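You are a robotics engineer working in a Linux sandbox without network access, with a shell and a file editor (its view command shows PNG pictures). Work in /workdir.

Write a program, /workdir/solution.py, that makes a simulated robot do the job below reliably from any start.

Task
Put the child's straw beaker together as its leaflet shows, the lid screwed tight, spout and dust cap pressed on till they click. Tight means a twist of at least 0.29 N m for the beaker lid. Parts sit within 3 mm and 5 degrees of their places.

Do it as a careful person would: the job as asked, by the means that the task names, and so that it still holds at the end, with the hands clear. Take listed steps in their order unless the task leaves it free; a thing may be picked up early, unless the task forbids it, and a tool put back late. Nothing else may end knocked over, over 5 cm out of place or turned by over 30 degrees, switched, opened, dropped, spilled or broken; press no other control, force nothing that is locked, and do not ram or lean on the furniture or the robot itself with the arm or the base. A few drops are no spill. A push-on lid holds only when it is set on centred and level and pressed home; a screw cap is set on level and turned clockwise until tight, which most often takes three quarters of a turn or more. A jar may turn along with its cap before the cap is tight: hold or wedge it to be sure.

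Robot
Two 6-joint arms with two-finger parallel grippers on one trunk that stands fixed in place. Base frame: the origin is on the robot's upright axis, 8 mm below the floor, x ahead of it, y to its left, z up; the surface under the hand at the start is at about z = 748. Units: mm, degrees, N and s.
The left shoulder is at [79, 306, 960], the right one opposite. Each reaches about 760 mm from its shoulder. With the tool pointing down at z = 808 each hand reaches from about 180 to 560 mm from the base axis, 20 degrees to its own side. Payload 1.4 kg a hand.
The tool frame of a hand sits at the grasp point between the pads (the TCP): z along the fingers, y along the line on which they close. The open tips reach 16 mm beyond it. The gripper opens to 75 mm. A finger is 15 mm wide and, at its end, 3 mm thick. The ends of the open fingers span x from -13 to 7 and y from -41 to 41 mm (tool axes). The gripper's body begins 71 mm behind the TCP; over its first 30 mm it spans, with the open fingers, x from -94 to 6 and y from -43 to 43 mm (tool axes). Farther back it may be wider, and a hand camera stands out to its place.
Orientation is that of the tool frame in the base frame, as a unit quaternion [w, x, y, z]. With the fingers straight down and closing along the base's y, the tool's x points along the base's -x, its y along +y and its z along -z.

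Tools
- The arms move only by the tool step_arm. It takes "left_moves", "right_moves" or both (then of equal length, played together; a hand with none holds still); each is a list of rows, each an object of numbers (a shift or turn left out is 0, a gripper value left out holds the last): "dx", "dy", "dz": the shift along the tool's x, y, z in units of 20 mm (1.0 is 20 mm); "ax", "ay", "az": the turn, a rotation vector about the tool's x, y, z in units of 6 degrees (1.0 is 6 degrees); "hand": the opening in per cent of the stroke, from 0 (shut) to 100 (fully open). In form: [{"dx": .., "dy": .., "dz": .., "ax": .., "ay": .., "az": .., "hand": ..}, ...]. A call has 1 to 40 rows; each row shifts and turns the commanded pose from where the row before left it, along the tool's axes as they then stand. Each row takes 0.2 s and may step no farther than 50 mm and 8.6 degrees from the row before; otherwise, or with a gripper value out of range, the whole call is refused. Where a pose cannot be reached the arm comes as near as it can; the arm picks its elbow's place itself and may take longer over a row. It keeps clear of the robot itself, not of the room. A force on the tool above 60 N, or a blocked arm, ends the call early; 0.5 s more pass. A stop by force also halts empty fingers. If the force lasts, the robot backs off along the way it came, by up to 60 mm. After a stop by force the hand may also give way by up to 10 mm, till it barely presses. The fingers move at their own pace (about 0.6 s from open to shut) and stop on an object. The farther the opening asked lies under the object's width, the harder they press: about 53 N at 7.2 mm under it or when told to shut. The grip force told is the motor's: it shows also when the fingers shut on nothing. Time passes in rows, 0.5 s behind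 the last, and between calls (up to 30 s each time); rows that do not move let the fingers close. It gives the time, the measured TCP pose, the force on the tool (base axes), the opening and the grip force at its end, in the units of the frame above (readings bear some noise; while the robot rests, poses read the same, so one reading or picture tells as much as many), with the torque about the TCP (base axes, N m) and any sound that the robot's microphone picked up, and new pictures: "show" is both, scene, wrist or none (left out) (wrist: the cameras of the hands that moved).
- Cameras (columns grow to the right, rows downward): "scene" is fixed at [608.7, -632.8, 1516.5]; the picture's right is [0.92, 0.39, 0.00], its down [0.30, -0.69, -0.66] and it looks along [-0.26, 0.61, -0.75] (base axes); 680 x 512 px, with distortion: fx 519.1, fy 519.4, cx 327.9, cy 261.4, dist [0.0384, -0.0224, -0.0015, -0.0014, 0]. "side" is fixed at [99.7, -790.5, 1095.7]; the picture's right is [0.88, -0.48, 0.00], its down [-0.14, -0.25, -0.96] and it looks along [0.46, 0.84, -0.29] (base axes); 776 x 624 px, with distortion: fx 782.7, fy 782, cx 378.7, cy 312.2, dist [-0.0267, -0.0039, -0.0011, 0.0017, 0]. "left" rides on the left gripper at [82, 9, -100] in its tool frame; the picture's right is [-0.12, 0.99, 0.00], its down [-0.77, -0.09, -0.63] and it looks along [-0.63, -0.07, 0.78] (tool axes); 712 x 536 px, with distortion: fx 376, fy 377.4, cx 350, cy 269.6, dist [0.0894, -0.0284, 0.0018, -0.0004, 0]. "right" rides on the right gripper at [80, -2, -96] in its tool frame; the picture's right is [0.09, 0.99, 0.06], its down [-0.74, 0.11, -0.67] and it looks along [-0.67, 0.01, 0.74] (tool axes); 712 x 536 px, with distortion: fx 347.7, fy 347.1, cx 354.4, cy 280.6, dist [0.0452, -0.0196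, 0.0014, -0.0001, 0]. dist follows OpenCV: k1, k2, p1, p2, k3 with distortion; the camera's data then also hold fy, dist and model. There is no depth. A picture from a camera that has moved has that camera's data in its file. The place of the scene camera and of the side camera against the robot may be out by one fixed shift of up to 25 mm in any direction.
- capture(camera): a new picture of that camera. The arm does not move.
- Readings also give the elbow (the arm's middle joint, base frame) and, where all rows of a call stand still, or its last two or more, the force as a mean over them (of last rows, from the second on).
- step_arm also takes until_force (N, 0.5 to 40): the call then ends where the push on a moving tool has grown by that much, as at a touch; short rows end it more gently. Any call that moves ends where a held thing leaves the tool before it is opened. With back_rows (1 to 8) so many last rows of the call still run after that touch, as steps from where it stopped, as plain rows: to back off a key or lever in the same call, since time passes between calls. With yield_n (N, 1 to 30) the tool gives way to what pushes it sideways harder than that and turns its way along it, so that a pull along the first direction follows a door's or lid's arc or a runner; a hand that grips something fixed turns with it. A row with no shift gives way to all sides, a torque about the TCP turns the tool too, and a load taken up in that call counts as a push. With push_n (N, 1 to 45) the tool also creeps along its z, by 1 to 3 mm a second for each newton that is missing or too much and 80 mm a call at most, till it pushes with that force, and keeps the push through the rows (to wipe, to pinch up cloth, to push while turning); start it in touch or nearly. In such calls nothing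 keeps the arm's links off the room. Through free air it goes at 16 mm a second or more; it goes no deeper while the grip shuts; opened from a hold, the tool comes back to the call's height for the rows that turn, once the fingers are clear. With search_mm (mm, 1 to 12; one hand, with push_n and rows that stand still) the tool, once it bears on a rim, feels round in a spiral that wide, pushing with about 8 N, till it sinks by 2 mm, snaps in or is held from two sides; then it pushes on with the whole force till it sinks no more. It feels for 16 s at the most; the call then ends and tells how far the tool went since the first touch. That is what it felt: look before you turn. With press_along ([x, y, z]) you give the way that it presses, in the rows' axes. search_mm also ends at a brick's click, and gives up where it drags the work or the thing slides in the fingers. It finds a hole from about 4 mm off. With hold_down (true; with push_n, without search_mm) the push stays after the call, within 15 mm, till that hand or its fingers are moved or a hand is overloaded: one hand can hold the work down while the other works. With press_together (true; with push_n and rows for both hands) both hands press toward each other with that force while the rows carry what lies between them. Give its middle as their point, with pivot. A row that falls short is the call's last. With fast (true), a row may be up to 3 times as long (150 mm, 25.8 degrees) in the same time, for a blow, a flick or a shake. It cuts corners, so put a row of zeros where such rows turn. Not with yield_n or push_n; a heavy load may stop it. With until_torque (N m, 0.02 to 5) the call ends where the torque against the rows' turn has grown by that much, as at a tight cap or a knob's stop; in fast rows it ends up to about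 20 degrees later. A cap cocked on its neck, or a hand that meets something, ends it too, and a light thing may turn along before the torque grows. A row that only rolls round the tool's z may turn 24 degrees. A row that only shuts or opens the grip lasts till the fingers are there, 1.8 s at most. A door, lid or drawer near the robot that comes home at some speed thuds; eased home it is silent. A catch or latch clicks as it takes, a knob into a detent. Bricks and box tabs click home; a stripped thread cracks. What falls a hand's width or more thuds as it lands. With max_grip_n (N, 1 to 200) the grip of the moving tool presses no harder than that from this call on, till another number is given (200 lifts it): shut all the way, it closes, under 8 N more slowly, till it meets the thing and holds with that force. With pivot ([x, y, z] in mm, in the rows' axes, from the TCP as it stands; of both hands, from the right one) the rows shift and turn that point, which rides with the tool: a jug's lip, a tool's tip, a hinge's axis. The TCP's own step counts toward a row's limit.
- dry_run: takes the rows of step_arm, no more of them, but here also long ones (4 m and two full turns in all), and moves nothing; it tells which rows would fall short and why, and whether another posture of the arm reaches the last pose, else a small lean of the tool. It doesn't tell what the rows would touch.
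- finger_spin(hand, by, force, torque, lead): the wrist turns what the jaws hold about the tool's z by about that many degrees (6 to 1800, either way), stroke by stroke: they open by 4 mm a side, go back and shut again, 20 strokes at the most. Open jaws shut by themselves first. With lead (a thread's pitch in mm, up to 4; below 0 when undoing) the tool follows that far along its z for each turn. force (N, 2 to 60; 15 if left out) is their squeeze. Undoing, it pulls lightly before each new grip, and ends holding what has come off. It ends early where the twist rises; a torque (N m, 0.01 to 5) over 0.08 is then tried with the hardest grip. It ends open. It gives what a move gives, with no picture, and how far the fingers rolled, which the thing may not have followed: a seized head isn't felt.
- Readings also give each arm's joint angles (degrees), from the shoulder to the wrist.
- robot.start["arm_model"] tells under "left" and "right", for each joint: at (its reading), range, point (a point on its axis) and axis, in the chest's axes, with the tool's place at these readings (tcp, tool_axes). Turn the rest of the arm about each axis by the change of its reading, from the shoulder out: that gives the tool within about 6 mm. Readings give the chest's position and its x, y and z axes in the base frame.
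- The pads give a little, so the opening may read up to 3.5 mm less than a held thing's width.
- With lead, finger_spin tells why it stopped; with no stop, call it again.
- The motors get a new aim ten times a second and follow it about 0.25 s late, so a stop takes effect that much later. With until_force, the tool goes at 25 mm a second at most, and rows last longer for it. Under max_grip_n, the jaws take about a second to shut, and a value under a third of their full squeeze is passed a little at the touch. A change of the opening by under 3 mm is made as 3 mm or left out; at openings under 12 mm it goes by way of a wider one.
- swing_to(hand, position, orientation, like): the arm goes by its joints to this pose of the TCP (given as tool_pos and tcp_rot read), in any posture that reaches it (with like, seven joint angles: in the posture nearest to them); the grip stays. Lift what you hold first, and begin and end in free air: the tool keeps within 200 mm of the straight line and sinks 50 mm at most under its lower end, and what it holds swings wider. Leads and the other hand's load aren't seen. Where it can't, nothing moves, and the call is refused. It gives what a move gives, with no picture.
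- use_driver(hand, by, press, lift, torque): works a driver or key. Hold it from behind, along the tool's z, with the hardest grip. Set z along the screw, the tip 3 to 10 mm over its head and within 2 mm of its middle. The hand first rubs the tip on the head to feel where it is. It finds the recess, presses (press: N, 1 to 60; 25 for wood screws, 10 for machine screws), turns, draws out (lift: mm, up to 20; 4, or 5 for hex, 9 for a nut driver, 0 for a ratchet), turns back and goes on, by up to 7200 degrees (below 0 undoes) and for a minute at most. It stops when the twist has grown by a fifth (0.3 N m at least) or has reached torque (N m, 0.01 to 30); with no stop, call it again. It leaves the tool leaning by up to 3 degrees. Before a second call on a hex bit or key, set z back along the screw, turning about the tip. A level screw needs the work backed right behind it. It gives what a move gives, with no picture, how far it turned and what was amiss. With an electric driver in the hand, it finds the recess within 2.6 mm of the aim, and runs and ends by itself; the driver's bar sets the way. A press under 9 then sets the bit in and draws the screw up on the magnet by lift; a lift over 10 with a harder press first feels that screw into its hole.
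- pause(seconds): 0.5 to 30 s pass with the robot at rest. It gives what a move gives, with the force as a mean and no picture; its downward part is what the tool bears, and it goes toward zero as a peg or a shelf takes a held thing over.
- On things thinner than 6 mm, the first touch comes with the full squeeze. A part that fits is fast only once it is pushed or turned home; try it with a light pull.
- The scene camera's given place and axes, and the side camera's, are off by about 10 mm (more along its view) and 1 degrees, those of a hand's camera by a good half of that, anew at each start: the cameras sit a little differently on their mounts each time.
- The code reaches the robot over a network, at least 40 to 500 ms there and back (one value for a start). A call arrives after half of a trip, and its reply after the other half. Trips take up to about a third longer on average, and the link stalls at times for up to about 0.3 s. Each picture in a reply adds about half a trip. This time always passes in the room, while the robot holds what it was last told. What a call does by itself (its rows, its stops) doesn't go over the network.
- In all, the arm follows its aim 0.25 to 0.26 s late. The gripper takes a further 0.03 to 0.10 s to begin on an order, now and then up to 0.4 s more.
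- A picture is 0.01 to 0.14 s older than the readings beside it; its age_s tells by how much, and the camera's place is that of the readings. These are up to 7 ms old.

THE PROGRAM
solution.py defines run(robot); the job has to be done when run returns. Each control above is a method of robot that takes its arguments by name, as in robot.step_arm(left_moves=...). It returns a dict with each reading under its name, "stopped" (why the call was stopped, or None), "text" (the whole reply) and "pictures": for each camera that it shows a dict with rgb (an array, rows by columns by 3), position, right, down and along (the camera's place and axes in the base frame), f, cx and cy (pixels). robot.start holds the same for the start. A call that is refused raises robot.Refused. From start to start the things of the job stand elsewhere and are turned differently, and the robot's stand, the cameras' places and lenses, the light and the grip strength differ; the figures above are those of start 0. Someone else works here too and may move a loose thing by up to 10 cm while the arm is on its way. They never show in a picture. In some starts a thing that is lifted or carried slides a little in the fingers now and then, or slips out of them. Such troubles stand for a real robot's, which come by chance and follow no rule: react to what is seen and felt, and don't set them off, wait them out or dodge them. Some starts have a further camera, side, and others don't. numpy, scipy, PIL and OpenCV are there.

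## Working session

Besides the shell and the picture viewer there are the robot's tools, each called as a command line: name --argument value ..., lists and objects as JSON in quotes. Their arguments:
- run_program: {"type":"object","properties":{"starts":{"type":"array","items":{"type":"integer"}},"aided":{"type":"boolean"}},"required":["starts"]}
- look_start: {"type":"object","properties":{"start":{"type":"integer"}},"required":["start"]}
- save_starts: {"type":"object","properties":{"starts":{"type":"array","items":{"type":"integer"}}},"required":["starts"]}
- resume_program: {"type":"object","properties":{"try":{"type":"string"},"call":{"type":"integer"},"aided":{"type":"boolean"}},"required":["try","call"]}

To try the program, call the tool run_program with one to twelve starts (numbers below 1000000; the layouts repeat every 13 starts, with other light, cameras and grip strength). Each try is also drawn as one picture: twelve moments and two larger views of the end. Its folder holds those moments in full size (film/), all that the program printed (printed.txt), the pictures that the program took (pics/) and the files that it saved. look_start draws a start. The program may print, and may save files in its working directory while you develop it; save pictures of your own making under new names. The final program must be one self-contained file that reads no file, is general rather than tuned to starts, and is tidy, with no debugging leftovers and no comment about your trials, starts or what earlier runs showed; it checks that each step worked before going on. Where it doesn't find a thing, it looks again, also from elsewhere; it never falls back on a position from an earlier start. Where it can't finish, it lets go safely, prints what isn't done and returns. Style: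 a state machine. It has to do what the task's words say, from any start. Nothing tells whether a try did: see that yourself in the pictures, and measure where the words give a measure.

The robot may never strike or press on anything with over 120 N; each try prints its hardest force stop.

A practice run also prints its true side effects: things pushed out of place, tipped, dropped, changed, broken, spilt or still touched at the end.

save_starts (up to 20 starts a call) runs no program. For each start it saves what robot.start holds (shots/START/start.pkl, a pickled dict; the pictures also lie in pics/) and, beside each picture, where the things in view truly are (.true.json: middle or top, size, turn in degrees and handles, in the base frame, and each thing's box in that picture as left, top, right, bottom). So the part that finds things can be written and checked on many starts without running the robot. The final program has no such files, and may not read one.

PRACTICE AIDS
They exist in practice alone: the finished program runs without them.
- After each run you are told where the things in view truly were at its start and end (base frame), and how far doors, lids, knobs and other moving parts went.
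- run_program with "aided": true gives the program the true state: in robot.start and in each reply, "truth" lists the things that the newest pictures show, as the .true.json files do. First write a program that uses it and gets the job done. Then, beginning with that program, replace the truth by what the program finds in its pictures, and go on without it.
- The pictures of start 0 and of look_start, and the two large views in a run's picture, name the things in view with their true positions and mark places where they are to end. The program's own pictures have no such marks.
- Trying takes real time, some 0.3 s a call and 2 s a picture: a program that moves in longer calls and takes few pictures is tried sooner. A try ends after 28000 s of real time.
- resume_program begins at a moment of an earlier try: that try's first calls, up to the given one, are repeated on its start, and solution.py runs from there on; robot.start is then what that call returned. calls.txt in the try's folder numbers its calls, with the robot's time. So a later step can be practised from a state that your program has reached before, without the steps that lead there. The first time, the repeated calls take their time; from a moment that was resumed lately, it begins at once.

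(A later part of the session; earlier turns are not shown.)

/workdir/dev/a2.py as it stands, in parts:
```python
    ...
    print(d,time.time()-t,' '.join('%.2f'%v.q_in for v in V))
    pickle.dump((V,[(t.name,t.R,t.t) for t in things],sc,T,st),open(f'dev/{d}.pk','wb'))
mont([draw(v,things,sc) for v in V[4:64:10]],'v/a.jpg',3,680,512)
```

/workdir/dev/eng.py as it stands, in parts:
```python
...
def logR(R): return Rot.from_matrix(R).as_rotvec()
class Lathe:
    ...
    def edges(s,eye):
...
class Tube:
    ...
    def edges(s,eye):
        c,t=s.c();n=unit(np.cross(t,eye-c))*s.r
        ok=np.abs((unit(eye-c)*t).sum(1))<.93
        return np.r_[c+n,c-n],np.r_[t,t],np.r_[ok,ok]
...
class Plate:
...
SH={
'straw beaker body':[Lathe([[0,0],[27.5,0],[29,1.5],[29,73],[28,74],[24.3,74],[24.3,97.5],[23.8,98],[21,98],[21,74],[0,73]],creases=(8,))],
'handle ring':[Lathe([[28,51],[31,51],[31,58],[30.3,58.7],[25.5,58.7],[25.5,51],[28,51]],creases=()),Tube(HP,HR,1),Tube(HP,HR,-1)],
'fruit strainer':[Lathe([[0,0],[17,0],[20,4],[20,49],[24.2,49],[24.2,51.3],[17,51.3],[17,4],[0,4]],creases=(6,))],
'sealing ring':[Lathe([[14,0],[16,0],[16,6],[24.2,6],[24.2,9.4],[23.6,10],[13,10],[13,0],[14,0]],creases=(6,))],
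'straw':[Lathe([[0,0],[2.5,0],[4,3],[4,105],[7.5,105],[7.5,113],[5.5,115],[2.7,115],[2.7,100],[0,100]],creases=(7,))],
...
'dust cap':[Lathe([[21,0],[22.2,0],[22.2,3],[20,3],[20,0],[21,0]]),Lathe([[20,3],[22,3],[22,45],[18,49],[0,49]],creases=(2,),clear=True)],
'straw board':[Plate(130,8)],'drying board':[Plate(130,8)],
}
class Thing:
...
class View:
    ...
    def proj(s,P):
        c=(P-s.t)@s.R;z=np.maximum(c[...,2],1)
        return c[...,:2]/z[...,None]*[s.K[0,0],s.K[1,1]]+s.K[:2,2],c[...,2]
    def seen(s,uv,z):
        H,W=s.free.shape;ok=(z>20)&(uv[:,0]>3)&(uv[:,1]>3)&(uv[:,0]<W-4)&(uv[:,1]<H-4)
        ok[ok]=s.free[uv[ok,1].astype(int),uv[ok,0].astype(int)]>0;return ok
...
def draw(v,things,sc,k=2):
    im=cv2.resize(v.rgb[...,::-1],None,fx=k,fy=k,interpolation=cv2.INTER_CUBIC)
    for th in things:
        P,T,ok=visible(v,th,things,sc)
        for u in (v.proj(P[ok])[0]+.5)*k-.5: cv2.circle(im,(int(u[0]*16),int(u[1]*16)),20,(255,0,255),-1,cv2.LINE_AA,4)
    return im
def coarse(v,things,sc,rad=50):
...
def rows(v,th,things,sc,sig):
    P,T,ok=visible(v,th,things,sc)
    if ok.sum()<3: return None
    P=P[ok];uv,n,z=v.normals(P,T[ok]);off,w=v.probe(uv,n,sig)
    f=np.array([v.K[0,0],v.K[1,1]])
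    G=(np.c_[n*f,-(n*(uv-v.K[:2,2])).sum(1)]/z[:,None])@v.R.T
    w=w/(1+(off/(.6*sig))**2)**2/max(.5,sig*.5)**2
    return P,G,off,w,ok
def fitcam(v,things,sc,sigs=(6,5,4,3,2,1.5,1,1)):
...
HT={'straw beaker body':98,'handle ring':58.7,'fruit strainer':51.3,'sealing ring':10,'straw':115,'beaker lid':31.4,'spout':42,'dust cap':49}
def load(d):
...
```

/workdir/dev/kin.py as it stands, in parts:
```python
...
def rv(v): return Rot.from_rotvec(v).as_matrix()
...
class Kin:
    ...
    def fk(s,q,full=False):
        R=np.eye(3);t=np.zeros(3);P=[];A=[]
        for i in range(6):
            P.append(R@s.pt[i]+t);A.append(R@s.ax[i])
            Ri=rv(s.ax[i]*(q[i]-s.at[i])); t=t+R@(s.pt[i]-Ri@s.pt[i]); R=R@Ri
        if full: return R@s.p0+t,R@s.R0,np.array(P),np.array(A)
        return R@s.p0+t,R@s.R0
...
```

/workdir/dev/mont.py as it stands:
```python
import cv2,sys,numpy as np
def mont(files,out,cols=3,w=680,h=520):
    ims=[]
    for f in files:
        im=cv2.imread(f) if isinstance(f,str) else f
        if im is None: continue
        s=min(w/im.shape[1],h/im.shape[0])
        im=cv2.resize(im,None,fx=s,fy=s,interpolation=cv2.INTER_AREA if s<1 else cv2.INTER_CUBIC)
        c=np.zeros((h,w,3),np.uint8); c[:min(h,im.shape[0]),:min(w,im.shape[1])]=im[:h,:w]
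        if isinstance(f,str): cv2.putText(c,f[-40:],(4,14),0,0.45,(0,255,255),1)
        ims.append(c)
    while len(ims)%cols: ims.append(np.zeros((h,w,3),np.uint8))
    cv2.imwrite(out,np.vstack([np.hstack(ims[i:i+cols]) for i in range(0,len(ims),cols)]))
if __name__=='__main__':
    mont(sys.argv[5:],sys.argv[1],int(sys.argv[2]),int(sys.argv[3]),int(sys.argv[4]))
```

View /workdir/v/a.jpg

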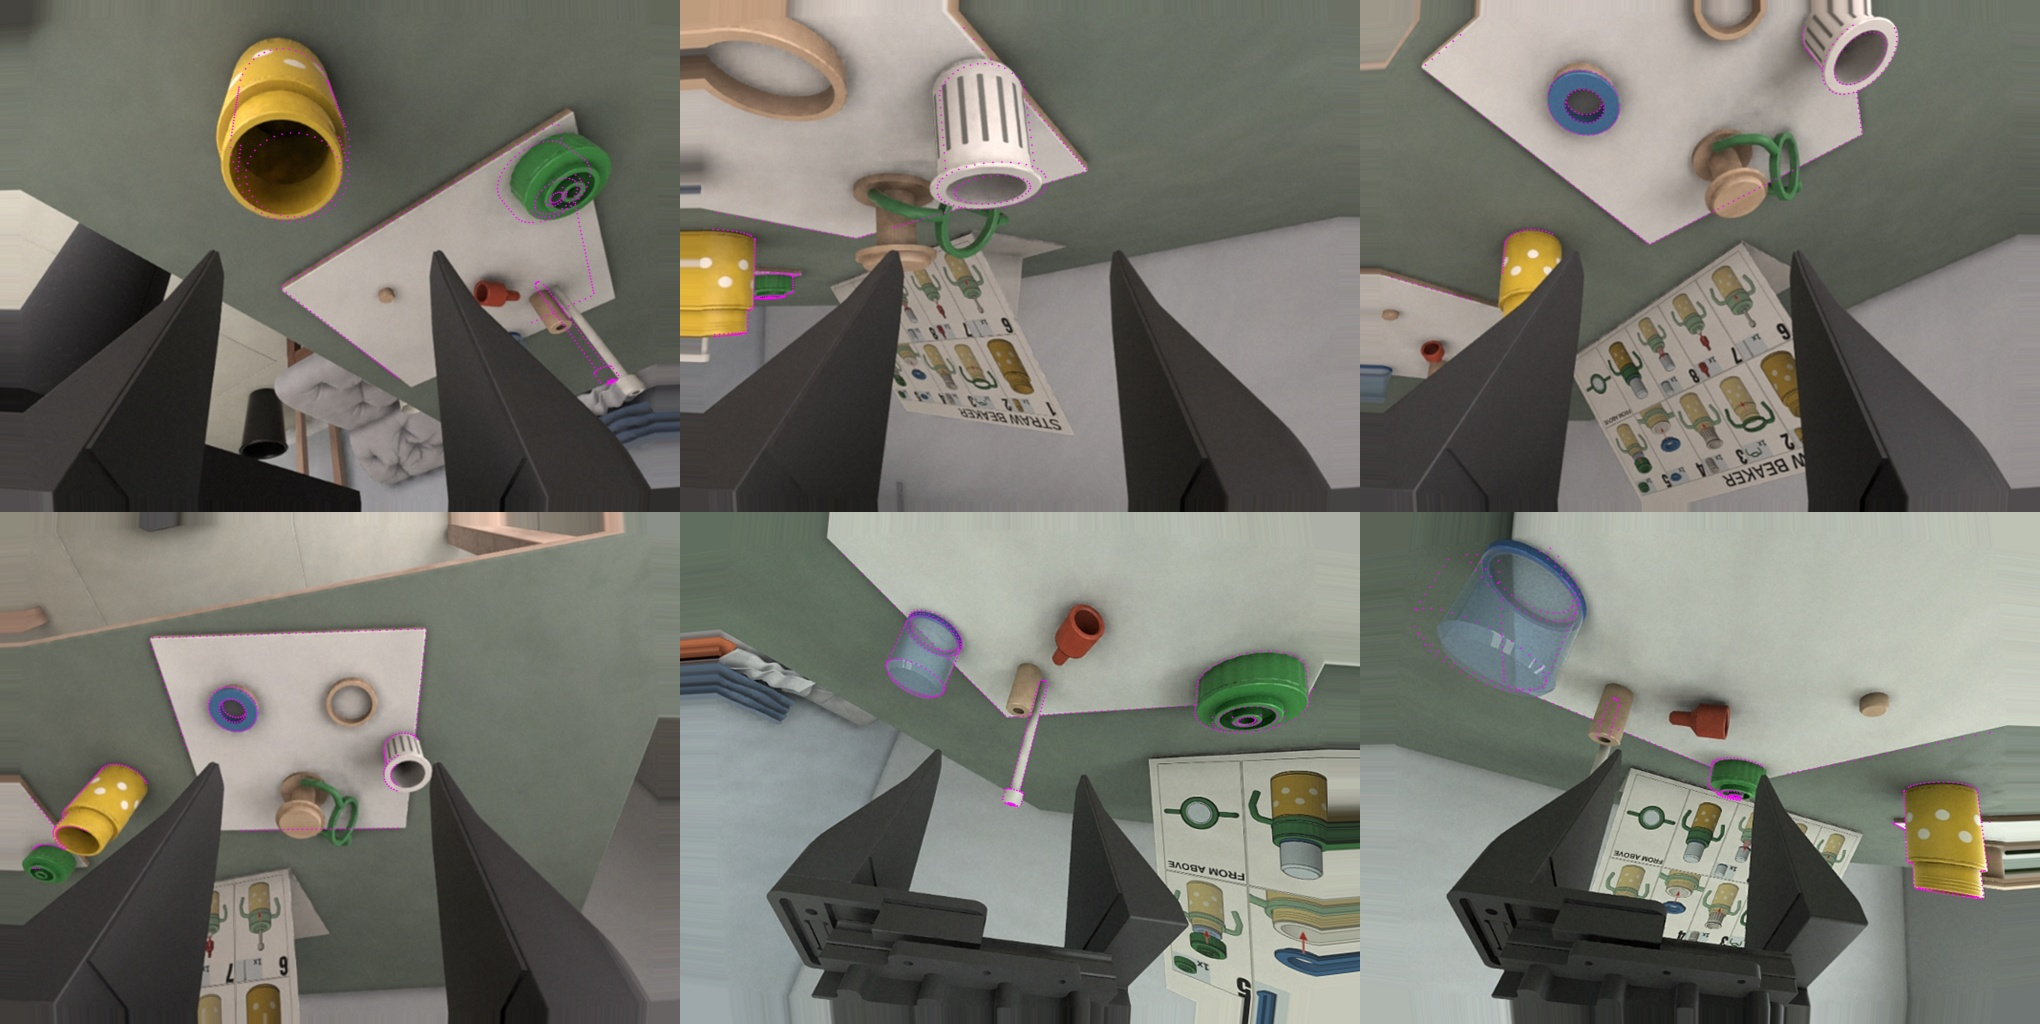

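```bash
cd /workdir; cat > dev/ba.py <<'E'
from eng import *
np.set_printoptions(precision=2,suppress=True,linewidth=220)
def get(d):
    V,th,sc,T,st=pickle.load(open(f'dev/{d}.pk','rb'))
    return V,[Thing(*x) for x in th],sc,T,st
def put(d,V,things,sc,T,st): pickle.dump((V,[(t.name,t.R,t.t) for t in things],sc,T,st),open(f'dev/{d}.pk','wb'))
def basis(v,K):
    p,R,P,A=K[v.h].fk(v.q,True)
    J=np.vstack([np.cross(A,v.t0-P).T,A.T])
    # gravity torques
    M=[(1.5,(P[1]+P[2])/2,1),(1.,(P[2]+P[3])/2,2),(.45,P[4],3),(.4,P[5],4),(.65,p+R@[-44,0,-95],5)]
    tau=np.array([sum(np.cross(c-P[i],[0,0,-9.81*m])@A[i] for m,c,k in M if k>=i) for i in range(6)])/1000
    E=np.zeros((6,6));E[:3,:3]=R;E[3:,3:]=R
    v.J=J;v.tau=tau
    return np.c_[J,E,(J*tau)[:,1:5]]
SIG=np.r_[np.radians([1,1,1,2,2,2]),[5]*3,np.radians([.6]*3),np.radians([.2,.2,1,1])]
def delta(v): return np.r_[v.t-v.t0,logR(v.R@v.R0.T)]
def fitkin(V,K,h,thr=.75):
    G=[v for v in V if v.h==h and v.q_in>thr and v.n>150]
    w=np.ones(len(G))
    for it in range(6):
        H=np.diag(SIG**-2.);b=np.zeros(len(SIG));Ws=[]
        for v,wi in zip(G,w):
            B=basis(v,K);W=np.linalg.inv(np.linalg.inv(v.H+1e-6*np.eye(6))*25+v.J@v.J.T*np.radians(.2)**2);Ws.append(W)
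            H+=wi*B.T@W@B;b+=wi*B.T@W@delta(v)
        th=np.linalg.solve(H,b)
        m=np.array([(delta(v)-basis(v,K)@th)@W@(delta(v)-basis(v,K)@th) for v,W in zip(G,Ws)]);w=1/(1+m/20)
    return th,m
def joint(V,things,sc,sigs=(2,1.5,1,1),thr=.6):
    G=[v for v in V if v.q_in>thr and v.n>100];n=6*len(G)+6*len(things)
    for th in things:
        if not hasattr(th,'t0'): th.t0=th.t.copy()
    for sig in sigs:
        H=np.zeros((n,n));b=np.zeros(n)
        for i,v in enumerate(G):
            a=np.arange(6*i,6*i+6);H[a,a]+=[1e-3]*3+[100]*3
            for j,th in enumerate(things):
                r=rows(v,th,things,sc,sig)
                if r is None: continue
                P,g,off,w,ok=r;J=np.c_[-g,-np.cross(P-v.t,g),g,np.cross(P-th.t,g)];ix=np.r_[a,6*len(G)+6*j+np.arange(6)]
                H[np.ix_(ix,ix)]+=J.T@(J*w[:,None]);b[ix]+=J.T@(w*off)
        for j,th in enumerate(things):
            a=6*len(G)+6*j+np.arange(6);tl=1e10 if th.R[2,2]>.9999 else 100
            H[a,a]+=[4,4,4,tl,tl,100];b[a[:3]]-=4*(th.t-th.t0)
        d=np.linalg.solve(H,b).reshape(-1,6)
        for x,e in zip(G+things,d): x.t=x.t+e[:3];x.R=rv(e[3:])@x.R
E
cat > dev/a3.py <<'E'
import sys; sys.path.insert(0,'dev')
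from ba import *
for d in sys.argv[1:]:
    V,things,sc,T,st=get(d);K={h:Kin(st,h) for h in('left','right')}
    U=[]
    for v in V:
        if not any(u.h==v.h and np.linalg.norm(u.t0-v.t0)<2 for u in U): U.append(v)
    V=U
    for it in range(3):
        for h in K:
            th,m=fitkin(V,K,h)
            if it==2: print(d,h,'off',np.degrees(th[:6]),'cam',th[6:9],np.degrees(th[9:12]),'flex',np.degrees(th[12:]),'chi',np.percentile(m,[25,50,75,90]),len(m))
            for v in V:
                if v.h==h:
                    e=basis(v,K)@th;v.t=v.t0+e[:3];v.R=rv(e[3:])@v.R0;v.q_in=0
                    if coarse(v,things,sc,16)>0: fitcam(v,things,sc)
        joint(V,things,sc)
    print(' '.join('%.2f'%v.q_in for v in V))
    put(d,V,things,sc,T,st)
E
export OMP_NUM_THREADS=1 OPENBLAS_NUM_THREADS=1; (python3 dev/a3.py 004_start9 003_start0 &  python3 dev/a3.py 004_start3 004_start7; wait)
```

```text
004_start9 left off [-0.66 -1.41  0.27 -0.94 -0.34  1.54] cam [-0.72  2.46  0.1 ] [-0.03 -0.95 -0.22] flex [ 0.12 -0.01  0.83  0.93] chi [ 1.28  2.48  7.29 12.28] 29
004_start9 right off [ 0.41  0.68 -0.78  1.61  3.12  2.93] cam [-2.57  5.53 -1.7 ] [-0.17  0.06  0.09] flex [0.01 0.01 0.5  0.26] chi [ 2.01  3.45 11.2  17.32] 31
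0.84 0.97 0.90 0.84 0.98 0.95 0.78 0.93 0.90 0.70 0.00 0.79 0.96 0.81 0.84 0.81 0.82 0.85 0.79 0.75 0.81 0.87 0.82 0.89 0.82 0.93 0.86 0.84 0.82 0.83 0.92 0.76 0.82 0.88 0.92 0.90 0.83 0.88 0.81 0.87 0.77 0.81 0.78 0.76 0.78 0.81 0.76 0.67 0.81 0.81 0.58 0.79 0.70 0.61 0.65 0.87 0.88 0.77 0.62 0.74 0.81 0.92 0.42 0.86 0.83 0.82 0.79 0.87 0.83 0.92 0.88 0.81 0.93 0.90 0.91 0.87 0.89
003_start0 left off [-0.6  -2.26  1.01 -2.72 -2.07  1.67] cam [2.42 2.21 0.1 ] [ 0.16 -0.44 -0.23] flex [0.1  0.06 0.66 0.28] chi [ 2.42  6.78 14.11 24.48] 13
003_start0 right off [ 0.37  3.28 -1.77  3.16  1.59  0.81] cam [  9.82  -1.78 -13.14] [-0.31  0.61  0.16] flex [-0.14  0.   -0.33  0.18] chi [ 5.37  8.54 14.96 23.05] 21
0.92 0.88 0.98 0.59 0.88 0.93 0.00 0.89 0.83 0.90 0.93 0.95 0.00 0.00 0.94 0.90 0.89 0.00 0.79 0.83 0.00 0.91 0.00 0.95 0.89 0.89 0.00 0.84 0.88 0.82 0.86 0.84 0.86 0.92 0.81 0.89 0.79 0.91 0.88 0.88 0.92 0.90 0.87 0.93 0.93
004_start3 left off [-0.38  0.09 -0.4   1.03 -0.46 -1.57] cam [-1.52  2.54  0.42] [-0.34 -0.27  0.06] flex [ 0.04 -0.03  0.39  0.56] chi [0.25 0.53 2.25 4.94] 28
004_start3 right off [ 1.01 -1.9   1.19 -2.88  2.   -3.72] cam [1.79 1.97 8.31] [ 0.4  -0.97 -0.39] flex [0.09 0.12 0.05 0.1 ] chi [ 3.62  5.69 10.2  15.9 ] 26
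0.83 0.83 1.00 0.81 0.91 0.88 0.85 0.89 0.88 0.90 0.89 0.88 0.90 0.90 0.88 0.90 0.90 0.89 0.90 0.89 0.90 0.91 0.91 0.92 0.92 0.89 0.93 0.88 0.90 0.91 0.58 0.92 0.53 0.85 0.77 0.79 0.78 0.78 0.72 0.75 0.71 0.75 0.80 0.70 0.77 0.72 0.82 0.86 0.74 0.76 0.75 0.73 0.73 0.58 0.81 0.80 0.80 0.78 0.78 0.76 0.82 0.79 0.78 0.78 0.84 0.72 0.92 0.84 0.00 0.00 0.82 0.92
004_start7 left off [ 0.81 -1.79  0.95 -1.79  0.81 -4.14] cam [-4.65 -2.71  9.44] [ 0.43 -0.12  0.44] flex [ 0.12  0.06  0.27 -0.05] chi [ 1.48  3.86  6.31 10.63] 27
004_start7 right off [-0.25  0.15 -0.73  0.79  0.95  3.2 ] cam [ 0.76 -1.38 -8.4 ] [-0.88 -0.15  0.33] flex [0.02 0.07 0.54 0.43] chi [1.29 2.29 4.74 7.36] 36
0.88 0.93 0.86 0.83 0.86 0.88 0.88 0.92 0.90 0.95 0.73 0.62 0.97 0.86 0.82 0.70 0.79 0.80 0.79 0.94 0.88 0.92 0.84 0.87 0.85 0.93 0.91 0.92 0.91 0.95 0.89 0.89 0.92 0.90 0.92 0.89 0.90 0.92 0.93 0.89 0.75 0.75 0.77 0.82 0.75 0.82 0.82 0.84 0.89 0.85 0.75 0.82 0.77 0.80 0.80 0.82 0.81 0.87 0.82 0.86 0.87 0.85 0.89 0.92 0.84 0.86 0.87 0.88 0.85 0.90 0.94 0.87 0.95 0.81 0.92
```

```bash
cd /workdir; cat > dev/a4.py <<'E'
import sys; sys.path.insert(0,'dev')
from ba import *
from mont import mont
L=[]
for d in ('004_start9','004_start3','004_start7'):
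    V,things,sc,T,st=get(d)
    for th in sorted(things,key=lambda t:t.name):
        if 'board' not in th.name: continue
        g=np.arange(-140,140,.5);X,Y=np.meshgrid(g,-g);P=np.stack([X,Y,0*X+(16 if 'dry' in th.name else 10)],-1)@th.R.T*sc+th.t;A=[]
        for v in V:
            if v.q_in<.75 or v.t[2]<950: continue
            uv,z=v.proj(P);ok=v.seen(uv.reshape(-1,2),z.ravel()).reshape(z.shape)
            if ok.mean()<.5: continue
            im=cv2.remap(v.rgb,uv.astype(np.float32),None,1).astype(np.float32);im[~ok]=np.nan;A.append(im)
        im=np.nan_to_num(np.nanmean(A,0)).astype(np.uint8)[...,::-1].copy()
        for k in range(-120,121,20):
            for l in range(-120,121,20): cv2.circle(im,(280+2*k,280-2*l),1+2*(k==0 and l==0),(0,0,255),-1)
        L.append(im)
mont(L[0::2]+L[1::2],'v/a.jpg',3,560,560)
E
python3 dev/a4.py 2>/dev/null
```

```text
(no output)
```

View /workdir/v/a.jpg

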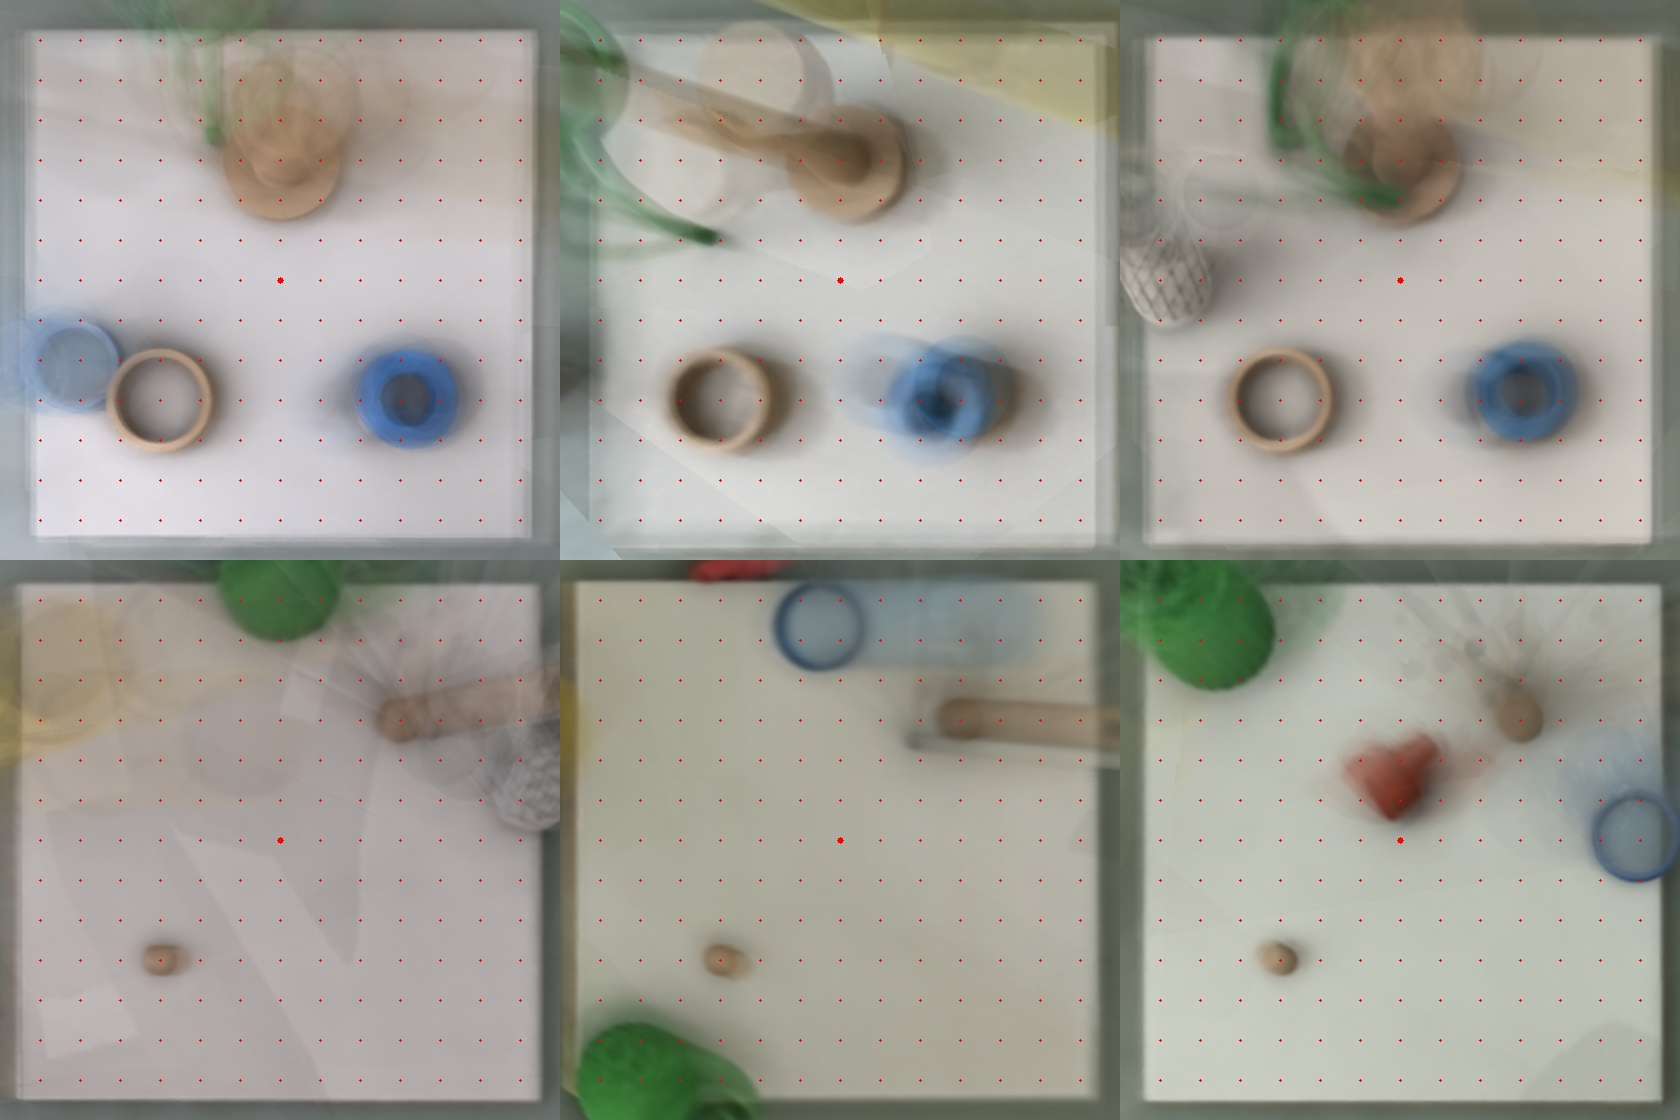

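```bash
cd /workdir; python3 - <<'E'
s=open('dev/eng.py').read()
s=s.replace("'straw board':[Plate(130,8)],'drying board':[Plate(130,8)],\n}","""'straw board':[Plate(130,8),Lathe([[0,8],[7.5,8],[7.5,15],[6.5,17],[0,17]],at=(-60,-60)),Lathe([[0,8],[11,8],[11,47],[10,48],[4.7,48],[4.7,10],[0,10]],creases=(4,),at=(60,60))],
'drying board':[Plate(130,8),Lathe([[0,8],[29,8],[29,14],[14,14],[14,57],[29,57],[29,62],[24.3,62],[24.3,66],[22.5,68],[0,68]],at=(0,60)),
  Lathe([[23,8],[26,8],[26,17],[25,18],[21,18],[21,8],[23,8]],creases=(4,),at=(-60,-60)),Lathe([[19,8],[22,8],[22,21],[21,22],[17,22],[17,8],[19,8]],creases=(4,),at=(60,-60))],
}
import os
if os.path.exists('/workdir/dev/shape.pk'):
    for n,L in pickle.load(open('/workdir/dev/shape.pk','rb')).items():
        for x,p in zip(SH[n],L):
            if x.p.shape==p[0].shape:
                x.p[...]=p[0]
                if p[1] is not None: x.r[...]=p[1]""")
open('dev/eng.py','w').write(s)
E
cat >> dev/ba.py <<'E'
def fitthing(th,G,things,sc,sigs):
    for sig in sigs:
        H=np.diag([.01]*3+[30]*3);b=np.zeros(6);O=[]
        for v in G:
            r=rows(v,th,[th],sc,sig)
            if r is None: continue
            P,g,off,w,ok=r;J=np.c_[g,np.cross(P-th.t,g)];H+=J.T@(J*w[:,None]);b+=J.T@(w*off);O.append(w)
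        d=np.linalg.solve(H,b);th.t=th.t+d[:3];th.R=rv(d[3:])@th.R
    return np.concatenate(O).mean()
E
cat > dev/a5.py <<'E'
import sys; sys.path.insert(0,'dev')
from ba import *
for d in sys.argv[1:]:
    V,things,sc,T,st=get(d)
    for n,t in T.items():
        if 'leaf' in n or t['tilt']<=1: continue
        c=np.array(t['centre']);G=[v for v in V if v.q_in>.72 and v.seen(*v.proj(c[None]))[0]]
        G=sorted(G,key=lambda v:abs(np.linalg.norm(v.t-c)-280))[:6];best=(0,)
        for az in range(0,360,20):
            a=np.radians(az);y=np.radians(t['yaw'])
            R=rv(np.radians(t['tilt'])*np.array([np.cos(a),np.sin(a),0]))@rv([0,0,y])
            th=Thing(n,R,c-R[:,2]*HT[n]*sc/2);s=fitthing(th,G,things,sc,(5,4,3,2,1.5,1))
            if s>best[0]: best=(s,th)
        th=best[1];print(d,n,best[0],th.t+th.R[:,2]*HT[n]*sc/2-c,np.degrees(np.arccos(th.R[2,2])),t['tilt'])
        things=[x for x in things if x.name!=n]+[th]
    put(d,V,things,sc,T,st)
E
cat > dev/a6.py <<'E'
import sys; sys.path.insert(0,'dev')
from ba import *
D=sys.argv[1:];S=[list(get(d)) for d in D]
PAR=[];seen=set()
for n,L in SH.items():
    for x in L:
        if id(x.p) in seen: continue
        seen.add(id(x.p))
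        if isinstance(x,Plate): PAR.append((n,x.p,np.array([1,0],bool)));continue
        for c in(0,1):
            for val in np.unique(x.p[:,c]):
                if val==0 or (c==1 and val==8 and 'board' in n): continue
                m=np.zeros(x.p.shape,bool);m[:,c]=x.p[:,c]==val;PAR.append((n,x.p,m))
        if isinstance(x,Tube): PAR.append((n,x.r,np.ones(1,bool)))
NP=len(PAR);tot=np.zeros(NP)
for sig in (3,2.5,2,1.5,1.2,1,1,1):
    HS=np.eye(NP)*3;bS=-tot*3;back=[]
    for V,things,sc,T,st in S:
        G=[v for v in V if v.q_in>.65 and v.n>100];n=NP+6*len(G)+6*len(things);H=np.zeros((n,n));b=np.zeros(n)
        for i,v in enumerate(G):
            a=NP+np.arange(6*i,6*i+6);H[a,a]+=[1e-3]*3+[100]*3
            for j,th in enumerate(things):
                r=rows(v,th,things,sc,sig)
                if r is None: continue
                P,g,off,w,ok=r;C=[];ks=[]
                for k,(nm,arr,m) in enumerate(PAR):
                    if nm==th.name:
                        arr[m]+=.0078125;P2=th.edges(v.t,sc)[0][ok];arr[m]-=.0078125;C.append(((P2-P)*g).sum(1)/.0078125);ks.append(k)
                J=np.c_[np.array(C).T,-g,-np.cross(P-v.t,g),g,np.cross(P-th.t,g)];ix=np.r_[ks,a,NP+6*len(G)+6*j+np.arange(6)]
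                H[np.ix_(ix,ix)]+=J.T@(J*w[:,None]);b[ix]+=J.T@(w*off)
        for j,th in enumerate(things):
            a=NP+6*len(G)+6*j+np.arange(6);up=T[th.name]['tilt']==0;tl=1e10 if up else 100
            H[a,a]+=[4*up+1e-3]*3+[tl,tl,100];b[a[:3]]-=4*up*(th.t-np.array(T[th.name]['centre'])+[0,0,T[th.name]['size'][2]/2])
            if up and j and 'ring' not in th.name:
                z0=things[0].t[2];a0=NP+6*len(G)+2;e=th.t[2]-z0;e-=8*sc*np.round(e/8/sc);ix=[a[2],a0];g=np.array([1,-1.])
                H[np.ix_(ix,ix)]+=1e3*np.outer(g,g);b[ix]-=1e3*g*e
        X=np.linalg.solve(H[NP:,NP:],np.c_[H[NP:,:NP],b[NP:]]);HS+=H[:NP,:NP]-H[:NP,NP:]@X[:,:-1];bS+=b[:NP]-H[:NP,NP:]@X[:,-1];back.append((X,G+things))
    ds=np.linalg.solve(HS,bS);tot+=ds
    for (nm,arr,m),e in zip(PAR,ds): arr[m]+=e
    for X,L in back:
        for x,e in zip(L,(X[:,-1]-X[:,:-1]@ds).reshape(-1,6)): x.t=x.t+e[:3];x.R=rv(e[3:])@x.R
for n,L in SH.items():
    for x in L: print(n,x.p.round(1).tolist(),getattr(x,'r',''))
pickle.dump({n:[(x.p,getattr(x,'r',None)) for x in L] for n,L in SH.items()},open('dev/shape.pk','wb'))
for d,s in zip(D,S):
    put(d,*s);print(d,[(t.name[-5:],(t.t+t.R[:,2]*HT.get(t.name,0)*s[2]/2-s[3][t.name]['centre']).round(1).tolist()) for t in s[1]])
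E
export OMP_NUM_THREADS=1 OPENBLAS_NUM_THREADS=1; (python3 dev/a5.py 004_start9 003_start0 &  python3 dev/a5.py 004_start3 004_start7; wait); time python3 dev/a6.py 004_start9 004_start3 004_start7 003_start0
```

```text
004_start3 fruit strainer 1.605786974154345 [ 0.22  1.05 -0.44] 86.44807853501113 85
004_start3 spout 1.2919845199762072 [ 0.78  0.23 -0.49] 88.6022520046663 89
004_start7 handle ring 1.0797283326816016 [ 0.16 -1.18 -0.75] 58.94395034534074 59
004_start7 spout 2.6916267230199202 [ 0.55  0.43 -0.42] 89.88730074689383 90
004_start9 handle ring 1.7545522260039854 [ 0.35  0.87 -1.07] 4.700373493492087 5
004_start9 spout 1.4017504017289373 [-0.33  0.04 -0.52] 90.07254543795362 90
003_start0 handle ring 1.499241858210603 [ 0.93 -0.38 -0.92] 4.490442137853623 5
003_start0 spout 2.1050704271069196 [ 0.16 -0.13 -0.07] 90.65570179170564 90
straw beaker body [[0.0, 0.0], [25.8, 0.0], [29.0, 2.7], [29.0, 74.5], [28.6, 75.3], [24.6, 75.3], [24.6, 97.7], [23.9, 98.5], [21.3, 98.5], [21.3, 75.3], [0.0, 74.5]] 
handle ring [[28.0, 50.4], [30.8, 50.4], [30.8, 57.4], [30.7, 57.7], [25.4, 57.7], [25.4, 50.4], [28.0, 50.4]] 
handle ring [[31.0, 54.1], [48.6, 52.1], [54.7, 41.8], [54.7, 16.2], [47.8, 4.3]] [4.32]
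handle ring [[31.0, 54.1], [48.6, 52.1], [54.7, 41.8], [54.7, 16.2], [47.8, 4.3]] [4.32]
fruit strainer [[0.0, 0.0], [17.6, 0.0], [20.4, 3.9], [20.4, 50.2], [24.0, 50.2], [24.0, 51.5], [17.6, 51.5], [17.6, 3.9], [0.0, 3.9]] 
sealing ring [[14.0, 0.0], [16.0, 0.0], [16.0, 6.3], [24.2, 6.3], [24.2, 9.3], [23.4, 9.9], [13.3, 9.9], [13.3, 0.0], [14.0, 0.0]] 
straw [[0.0, 0.0], [2.2, 0.0], [4.0, 3.6], [4.0, 104.3], [7.5, 104.3], [7.5, 113.4], [5.9, 115.5], [2.7, 115.5], [2.7, 100.0], [0.0, 100.0]] 
beaker lid [[0.0, 21.0], [25.0, 21.0], [25.0, 0.0], [29.1, 0.0], [29.8, 22.7], [29.0, 23.8], [18.2, 23.8], [18.2, 29.8], [14.7, 29.8], [14.7, 23.8], [8.1, 23.8], [8.1, 31.1], [4.4, 31.1], [4.4, 22.0], [0.0, 22.0]] 
spout [[0.0, 18.0], [8.4, 18.0], [8.4, 0.0], [11.9, 0.0], [11.9, 19.5], [5.2, 26.6], [5.2, 38.6], [3.4, 41.5], [0.0, 41.5]] 
dust cap [[21.0, 0.0], [21.7, 0.0], [21.7, 4.1], [20.2, 4.1], [20.2, 0.0], [21.0, 0.0]] 
dust cap [[20.0, 4.9], [22.0, 4.9], [22.0, 45.0], [18.6, 49.3], [0.0, 49.3]] 
straw board [129.8, 8.0] 
straw board [[0.0, 8.0], [7.3, 8.0], [7.3, 14.9], [6.0, 16.4], [0.0, 16.4]] 
straw board [[0.0, 8.0], [10.8, 8.0], [10.8, 47.9], [10.5, 48.4], [4.4, 48.4], [4.4, 10.0], [0.0, 10.0]] 
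drying board [129.9, 8.0] 
drying board [[0.0, 8.0], [28.4, 8.0], [28.4, 15.0], [14.0, 15.0], [14.0, 58.9], [28.4, 58.9], [28.4, 61.8], [23.4, 61.8], [23.4, 66.6], [22.2, 68.5], [0.0, 68.5]] 
drying board [[23.0, 8.0], [25.6, 8.0], [25.6, 18.2], [25.0, 18.4], [21.4, 18.4], [21.4, 8.0], [23.0, 8.0]] 
drying board [[19.0, 8.0], [21.4, 8.0], [21.4, 21.0], [21.0, 22.0], [18.4, 22.0], [18.4, 8.0], [19.0, 8.0]] 
004_start9 [(' body', [0.3, -0.1, -0.5]), ('ainer', [-0.6, -0.3, 0.3]), (' ring', [0.2, -0.4, 0.6]), ('straw', [-0.1, 0.0, -0.1]), ('r lid', [0.2, 0.4, 0.1]), ('t cap', [-0.2, 0.4, 0.3]), ('board', [-0.1, -0.1, -36.0]), ('board', [0.3, 0.1, -25.0]), (' ring', [0.2, 0.4, -0.1]), ('spout', [-0.2, 0.7, -0.0])]
004_start3 [(' body', [0.0, -0.4, 0.4]), (' ring', [0.3, 0.4, 0.2]), (' ring', [-0.0, -0.2, 0.1]), ('straw', [-0.0, 0.2, 0.1]), ('r lid', [0.2, -0.3, 0.3]), ('t cap', [0.1, -0.5, -0.3]), ('board', [-0.3, 0.3, -23.7]), ('board', [-0.2, 0.6, -32.6]), ('ainer', [0.0, 0.4, 0.2]), ('spout', [0.0, 0.3, 0.1])]
004_start7 [(' body', [-0.0, -0.1, 0.2]), ('ainer', [-0.4, -0.0, 0.2]), (' ring', [0.5, 0.2, 0.4]), ('straw', [-0.6, -0.1, 0.3]), ('r lid', [0.5, 0.1, -0.4]), ('t cap', [-0.2, 0.4, 0.1]), ('board', [-0.2, -0.1, -33.7]), ('board', [0.4, -0.2, -23.8]), (' ring', [0.2, -1.0, -0.4]), ('spout', [0.4, 0.2, 0.2])]
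003_start0 [(' body', [-0.4, -0.4, 0.1]), ('ainer', [0.0, 0.7, 0.1]), (' ring', [0.2, 0.3, 0.3]), ('straw', [-0.5, -0.3, 0.1]), ('r lid', [0.3, -0.0, -0.5]), ('t cap', [0.3, -0.2, 0.2]), ('board', [0.0, -0.3, -23.7]), ('board', [0.0, 0.1, -33.6]), (' ring', [0.7, -0.5, -0.2]), ('spout', [0.4, -0.0, 0.2])]
real	1m38.796s
user	1m29.186s
sys	0m0.531s
```

```bash
cd /workdir; cat > dev/a7.py <<'E'
import sys; sys.path.insert(0,'dev')
from ba import *
from mont import mont
C={}
for d in sys.argv[1:]:
    V,things,sc,T,st=get(d);K={h:Kin(st,h) for h in('left','right')}
    for v in V:
        if v.q_in>.65: fitcam(v,things,sc,(1,1))
    for h in K:
        th,m=fitkin(V,K,h,.8)
        print(d,h,'off',np.degrees(th[:6]),'cam',th[6:9],np.degrees(th[9:12]),'flex',np.degrees(th[12:]),'chi',np.percentile(m,[25,50,75,90]),len(m))
        E=[]
        for v in V:
            if v.h==h and v.q_in>.8 and v.n>400:
                e=delta(v)-basis(v,K)@th
                E.append(np.r_[np.degrees(np.linalg.solve(v.J,e)),e[:3]+np.cross(e[3:],v.tp-v.t0),np.degrees(e[3:]),v.tau[3:]])
        E=np.array(E);print('   rob std joints/tcp/rot',1.48*np.median(np.abs(E),0)[:12],'\n   p90',np.percentile(np.abs(E),90,0)[:12])
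        if d.endswith('7') and h=='right': print(E[:25])
    for th in things:
        c=th.t+th.R[:,2]*HT.get(th.name,0)*sc/2
        for v in V:
            uv,z=v.proj(c[None])
            if v.q_in>.75 and v.seen(uv,z)[0] and th.name in HT:
                hw=max(T[th.name]['size'])*.65*v.K[0,0]/z[0]+5
                if uv[0,1]>hw*.7 and z<260: C.setdefault(th.name,[]).append((z[0],cv2.resize(cv2.getRectSubPix(draw(v,things,sc,3),(int(hw*6),)*2,tuple(uv[0]*3)),(400,400))[::-1,::-1]))
mont([x[1] for n in C for x in sorted(C[n],key=lambda x:x[0])[1:(12 if 'handle' in n else 5):2]],'v/a.jpg',5,400,400)
E
python3 dev/a7.py 004_start9 004_start3 004_start7
```

```text
004_start9 left off [-0.67 -1.58  0.39 -1.02 -0.45  1.56] cam [-1.17  2.56  0.69] [-0.06 -0.91 -0.22] flex [ 0.11 -0.    0.91  1.2 ] chi [ 2.19  3.25  6.55 16.39] 34
   rob std joints/tcp/rot [0.27 0.37 0.25 0.32 0.18 0.28 0.99 1.25 0.78 0.18 0.17 0.28] 
   p90 [0.55 0.54 0.66 0.51 0.38 0.48 1.48 1.34 1.39 0.32 0.33 0.28]
004_start9 right off [ 0.48  0.81 -0.88  1.62  3.14  3.02] cam [-2.69  6.24 -2.04] [-0.13  0.08  0.08] flex [0.01 0.02 0.33 0.07] chi [ 2.12  6.68 15.64 21.95] 34
   rob std joints/tcp/rot [0.23 0.24 0.58 0.45 0.29 0.21 1.25 1.88 2.41 0.32 0.26 0.08] 
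   p90 [0.47 0.45 0.87 1.05 0.45 0.74 2.85 3.82 3.32 0.68 0.23 0.22]
004_start3 left off [-0.35  0.2  -0.39  1.05 -0.46 -1.56] cam [-1.23  2.53  1.02] [-0.36 -0.33  0.06] flex [ 0.03 -0.04  0.38  0.58] chi [0.22 0.74 2.62 4.7 ] 28
   rob std joints/tcp/rot [0.12 0.36 0.91 0.59 0.07 0.1  0.65 0.86 0.42 0.1  0.04 0.07] 
   p90 [ 0.39  5.37 11.02  5.64  0.17  0.21  2.14  2.4   1.5   0.2   0.12  0.19]
004_start3 right off [ 1.04 -1.9   1.01 -2.84  2.03 -3.67] cam [1.57 2.04 9.69] [ 0.4  -1.07 -0.38] flex [0.07 0.17 0.15 0.2 ] chi [ 3.45  7.47 14.5  22.05] 34
   rob std joints/tcp/rot [0.32 0.38 0.76 0.7  0.2  0.35 1.62 1.2  1.94 0.15 0.23 0.24] 
   p90 [0.66 0.64 1.06 0.99 0.43 0.69 1.73 3.   2.08 0.29 0.33 0.26]
004_start7 left off [ 0.77 -1.81  1.06 -1.98  0.74 -4.15] cam [-4.75 -2.89  9.43] [ 0.4  -0.13  0.44] flex [ 0.11  0.07  0.3  -0.12] chi [ 2.31  6.09 10.2  19.3 ] 29
   rob std joints/tcp/rot [0.29 0.36 0.46 0.5  0.34 0.34 1.21 0.8  0.45 0.32 0.23 0.17] 
   p90 [0.52 0.59 0.98 0.75 0.55 0.63 1.98 1.88 1.41 0.47 0.51 0.18]
004_start7 right off [-0.16  0.31 -0.92  0.8   0.97  3.27] cam [ 0.56 -1.44 -8.39] [-0.85 -0.14  0.34] flex [0.01 0.1  0.41 0.2 ] chi [1.21 3.37 6.24 8.92] 39
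   rob std joints/tcp/rot [0.16 0.17 0.45 0.22 0.25 0.2  0.79 1.9  1.17 0.26 0.1  0.16] 
   p90 [0.32 0.22 0.85 0.54 0.36 0.45 1.05 2.78 2.   0.5  0.22 0.21]
[[-0.16 -0.08  0.53 -0.25  0.35 -0.33  1.05 -3.03 -2.   -0.5  -0.19 -0.09  1.1  -0.04 -0.  ]
 [ 0.08  0.02 -0.35  0.96  0.44 -0.5  -0.69 -1.23 -0.2  -0.68 -0.01  0.21  0.95  0.29 -0.  ]
 [-0.33 -0.19  0.86 -0.54  0.26 -0.56  1.16 -4.76 -2.25 -0.52 -0.27 -0.04  1.15 -0.08 -0.  ]
 [ 0.08  0.21 -0.36  0.45  0.63 -0.3   0.62 -1.06 -0.79 -0.66 -0.27  0.08  0.8   0.23 -0.  ]
 [-0.09 -0.03  0.3  -0.06  0.36 -0.29  0.62 -2.23 -1.57 -0.48 -0.15 -0.02  1.01 -0.01 -0.  ]
 [ 0.21 -0.11  0.11 -0.08 -0.17  0.13 -0.71  2.16  0.27  0.24 -0.04  0.21  1.1  -0.14 -0.  ]
 [-0.03  0.17 -0.22  0.12 -0.    0.18  0.5   0.02 -0.33  0.06 -0.01 -0.18  0.65 -0.3  -0.  ]
 [ 0.29  0.11 -0.39  0.11 -0.08  0.38  1.08  2.78  1.12  0.21  0.03  0.04  0.85  0.29 -0.  ]
 [-0.14 -0.14  0.17 -0.14 -0.17  0.01 -0.04 -0.66  0.28  0.17 -0.07 -0.07  1.04 -0.04 -0.  ]
 [-0.06  0.16 -0.09 -0.03  0.02  0.16  0.55 -0.26 -0.77  0.04 -0.04 -0.19  0.58 -0.33 -0.  ]
 [ 0.01 -0.02 -0.3   0.22  0.28 -0.13  1.   -0.39  1.58 -0.22 -0.23  0.11  0.34  0.06 -0.  ]
 [-0.14  0.01  0.02 -0.04  0.06 -0.03  0.53 -1.28 -0.09 -0.06 -0.03 -0.15  0.83 -0.25 -0.  ]
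 [ 0.24  0.41 -0.85  0.61 -0.14  0.13  0.15  2.72  0.42  0.09  0.19  0.13  0.38 -0.15 -0.  ]
 [ 0.08 -0.11 -0.11  0.13  0.38 -0.    0.49 -0.3   1.39 -0.31 -0.22  0.01  0.48  0.12 -0.  ]
 [-0.21 -0.22  0.26 -0.06 -0.11 -0.1  -0.39 -1.62  0.38  0.04 -0.02 -0.06  1.18  0.02 -0.  ]
 [ 0.24 -0.19  0.17 -0.05 -0.23  0.16 -0.8   2.47  0.52  0.29 -0.03  0.21  0.93 -0.02 -0.  ]
 [-0.03 -0.   -0.32  0.25 -0.04  0.12  0.65  0.05  1.36  0.06 -0.06 -0.14  0.27  0.06 -0.  ]
 [ 0.1   0.17 -0.43  0.42 -0.36  0.28  0.24  1.91  0.69  0.37  0.18 -0.14  0.36 -0.08 -0.  ]
 [ 0.16 -0.01 -0.15  0.01 -0.07  0.2   0.58  1.35  0.81  0.11 -0.05 -0.    0.56  0.27 -0.  ]
 [ 0.11 -0.   -0.27  0.26 -0.13  0.18  0.24  1.35  1.24  0.17  0.03 -0.03  0.55  0.13 -0.  ]
 [-0.32 -0.14  0.42 -0.43  0.   -0.07  0.33 -2.23 -0.86  0.02 -0.17 -0.26  0.81  0.12 -0.  ]
 [ 0.17 -0.08  0.04 -0.03  0.02 -0.02 -0.21  1.02  0.29 -0.01 -0.08  0.18  0.5   0.21 -0.  ]
 [-0.13 -0.09  0.17 -0.09  0.07  0.   -0.04 -1.16 -0.27 -0.06 -0.02 -0.16  0.8   0.04 -0.  ]
 [-0.4  -0.11  0.99 -1.03  0.17 -0.5   0.63 -3.4  -3.29 -0.28 -0.17 -0.06  0.75 -0.28 -0.  ]
 [ 0.06 -0.1   0.43 -0.54  0.02  0.01 -0.14  0.26 -1.17  0.02 -0.21  0.05  0.8   0.1  -0.  ]]
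```

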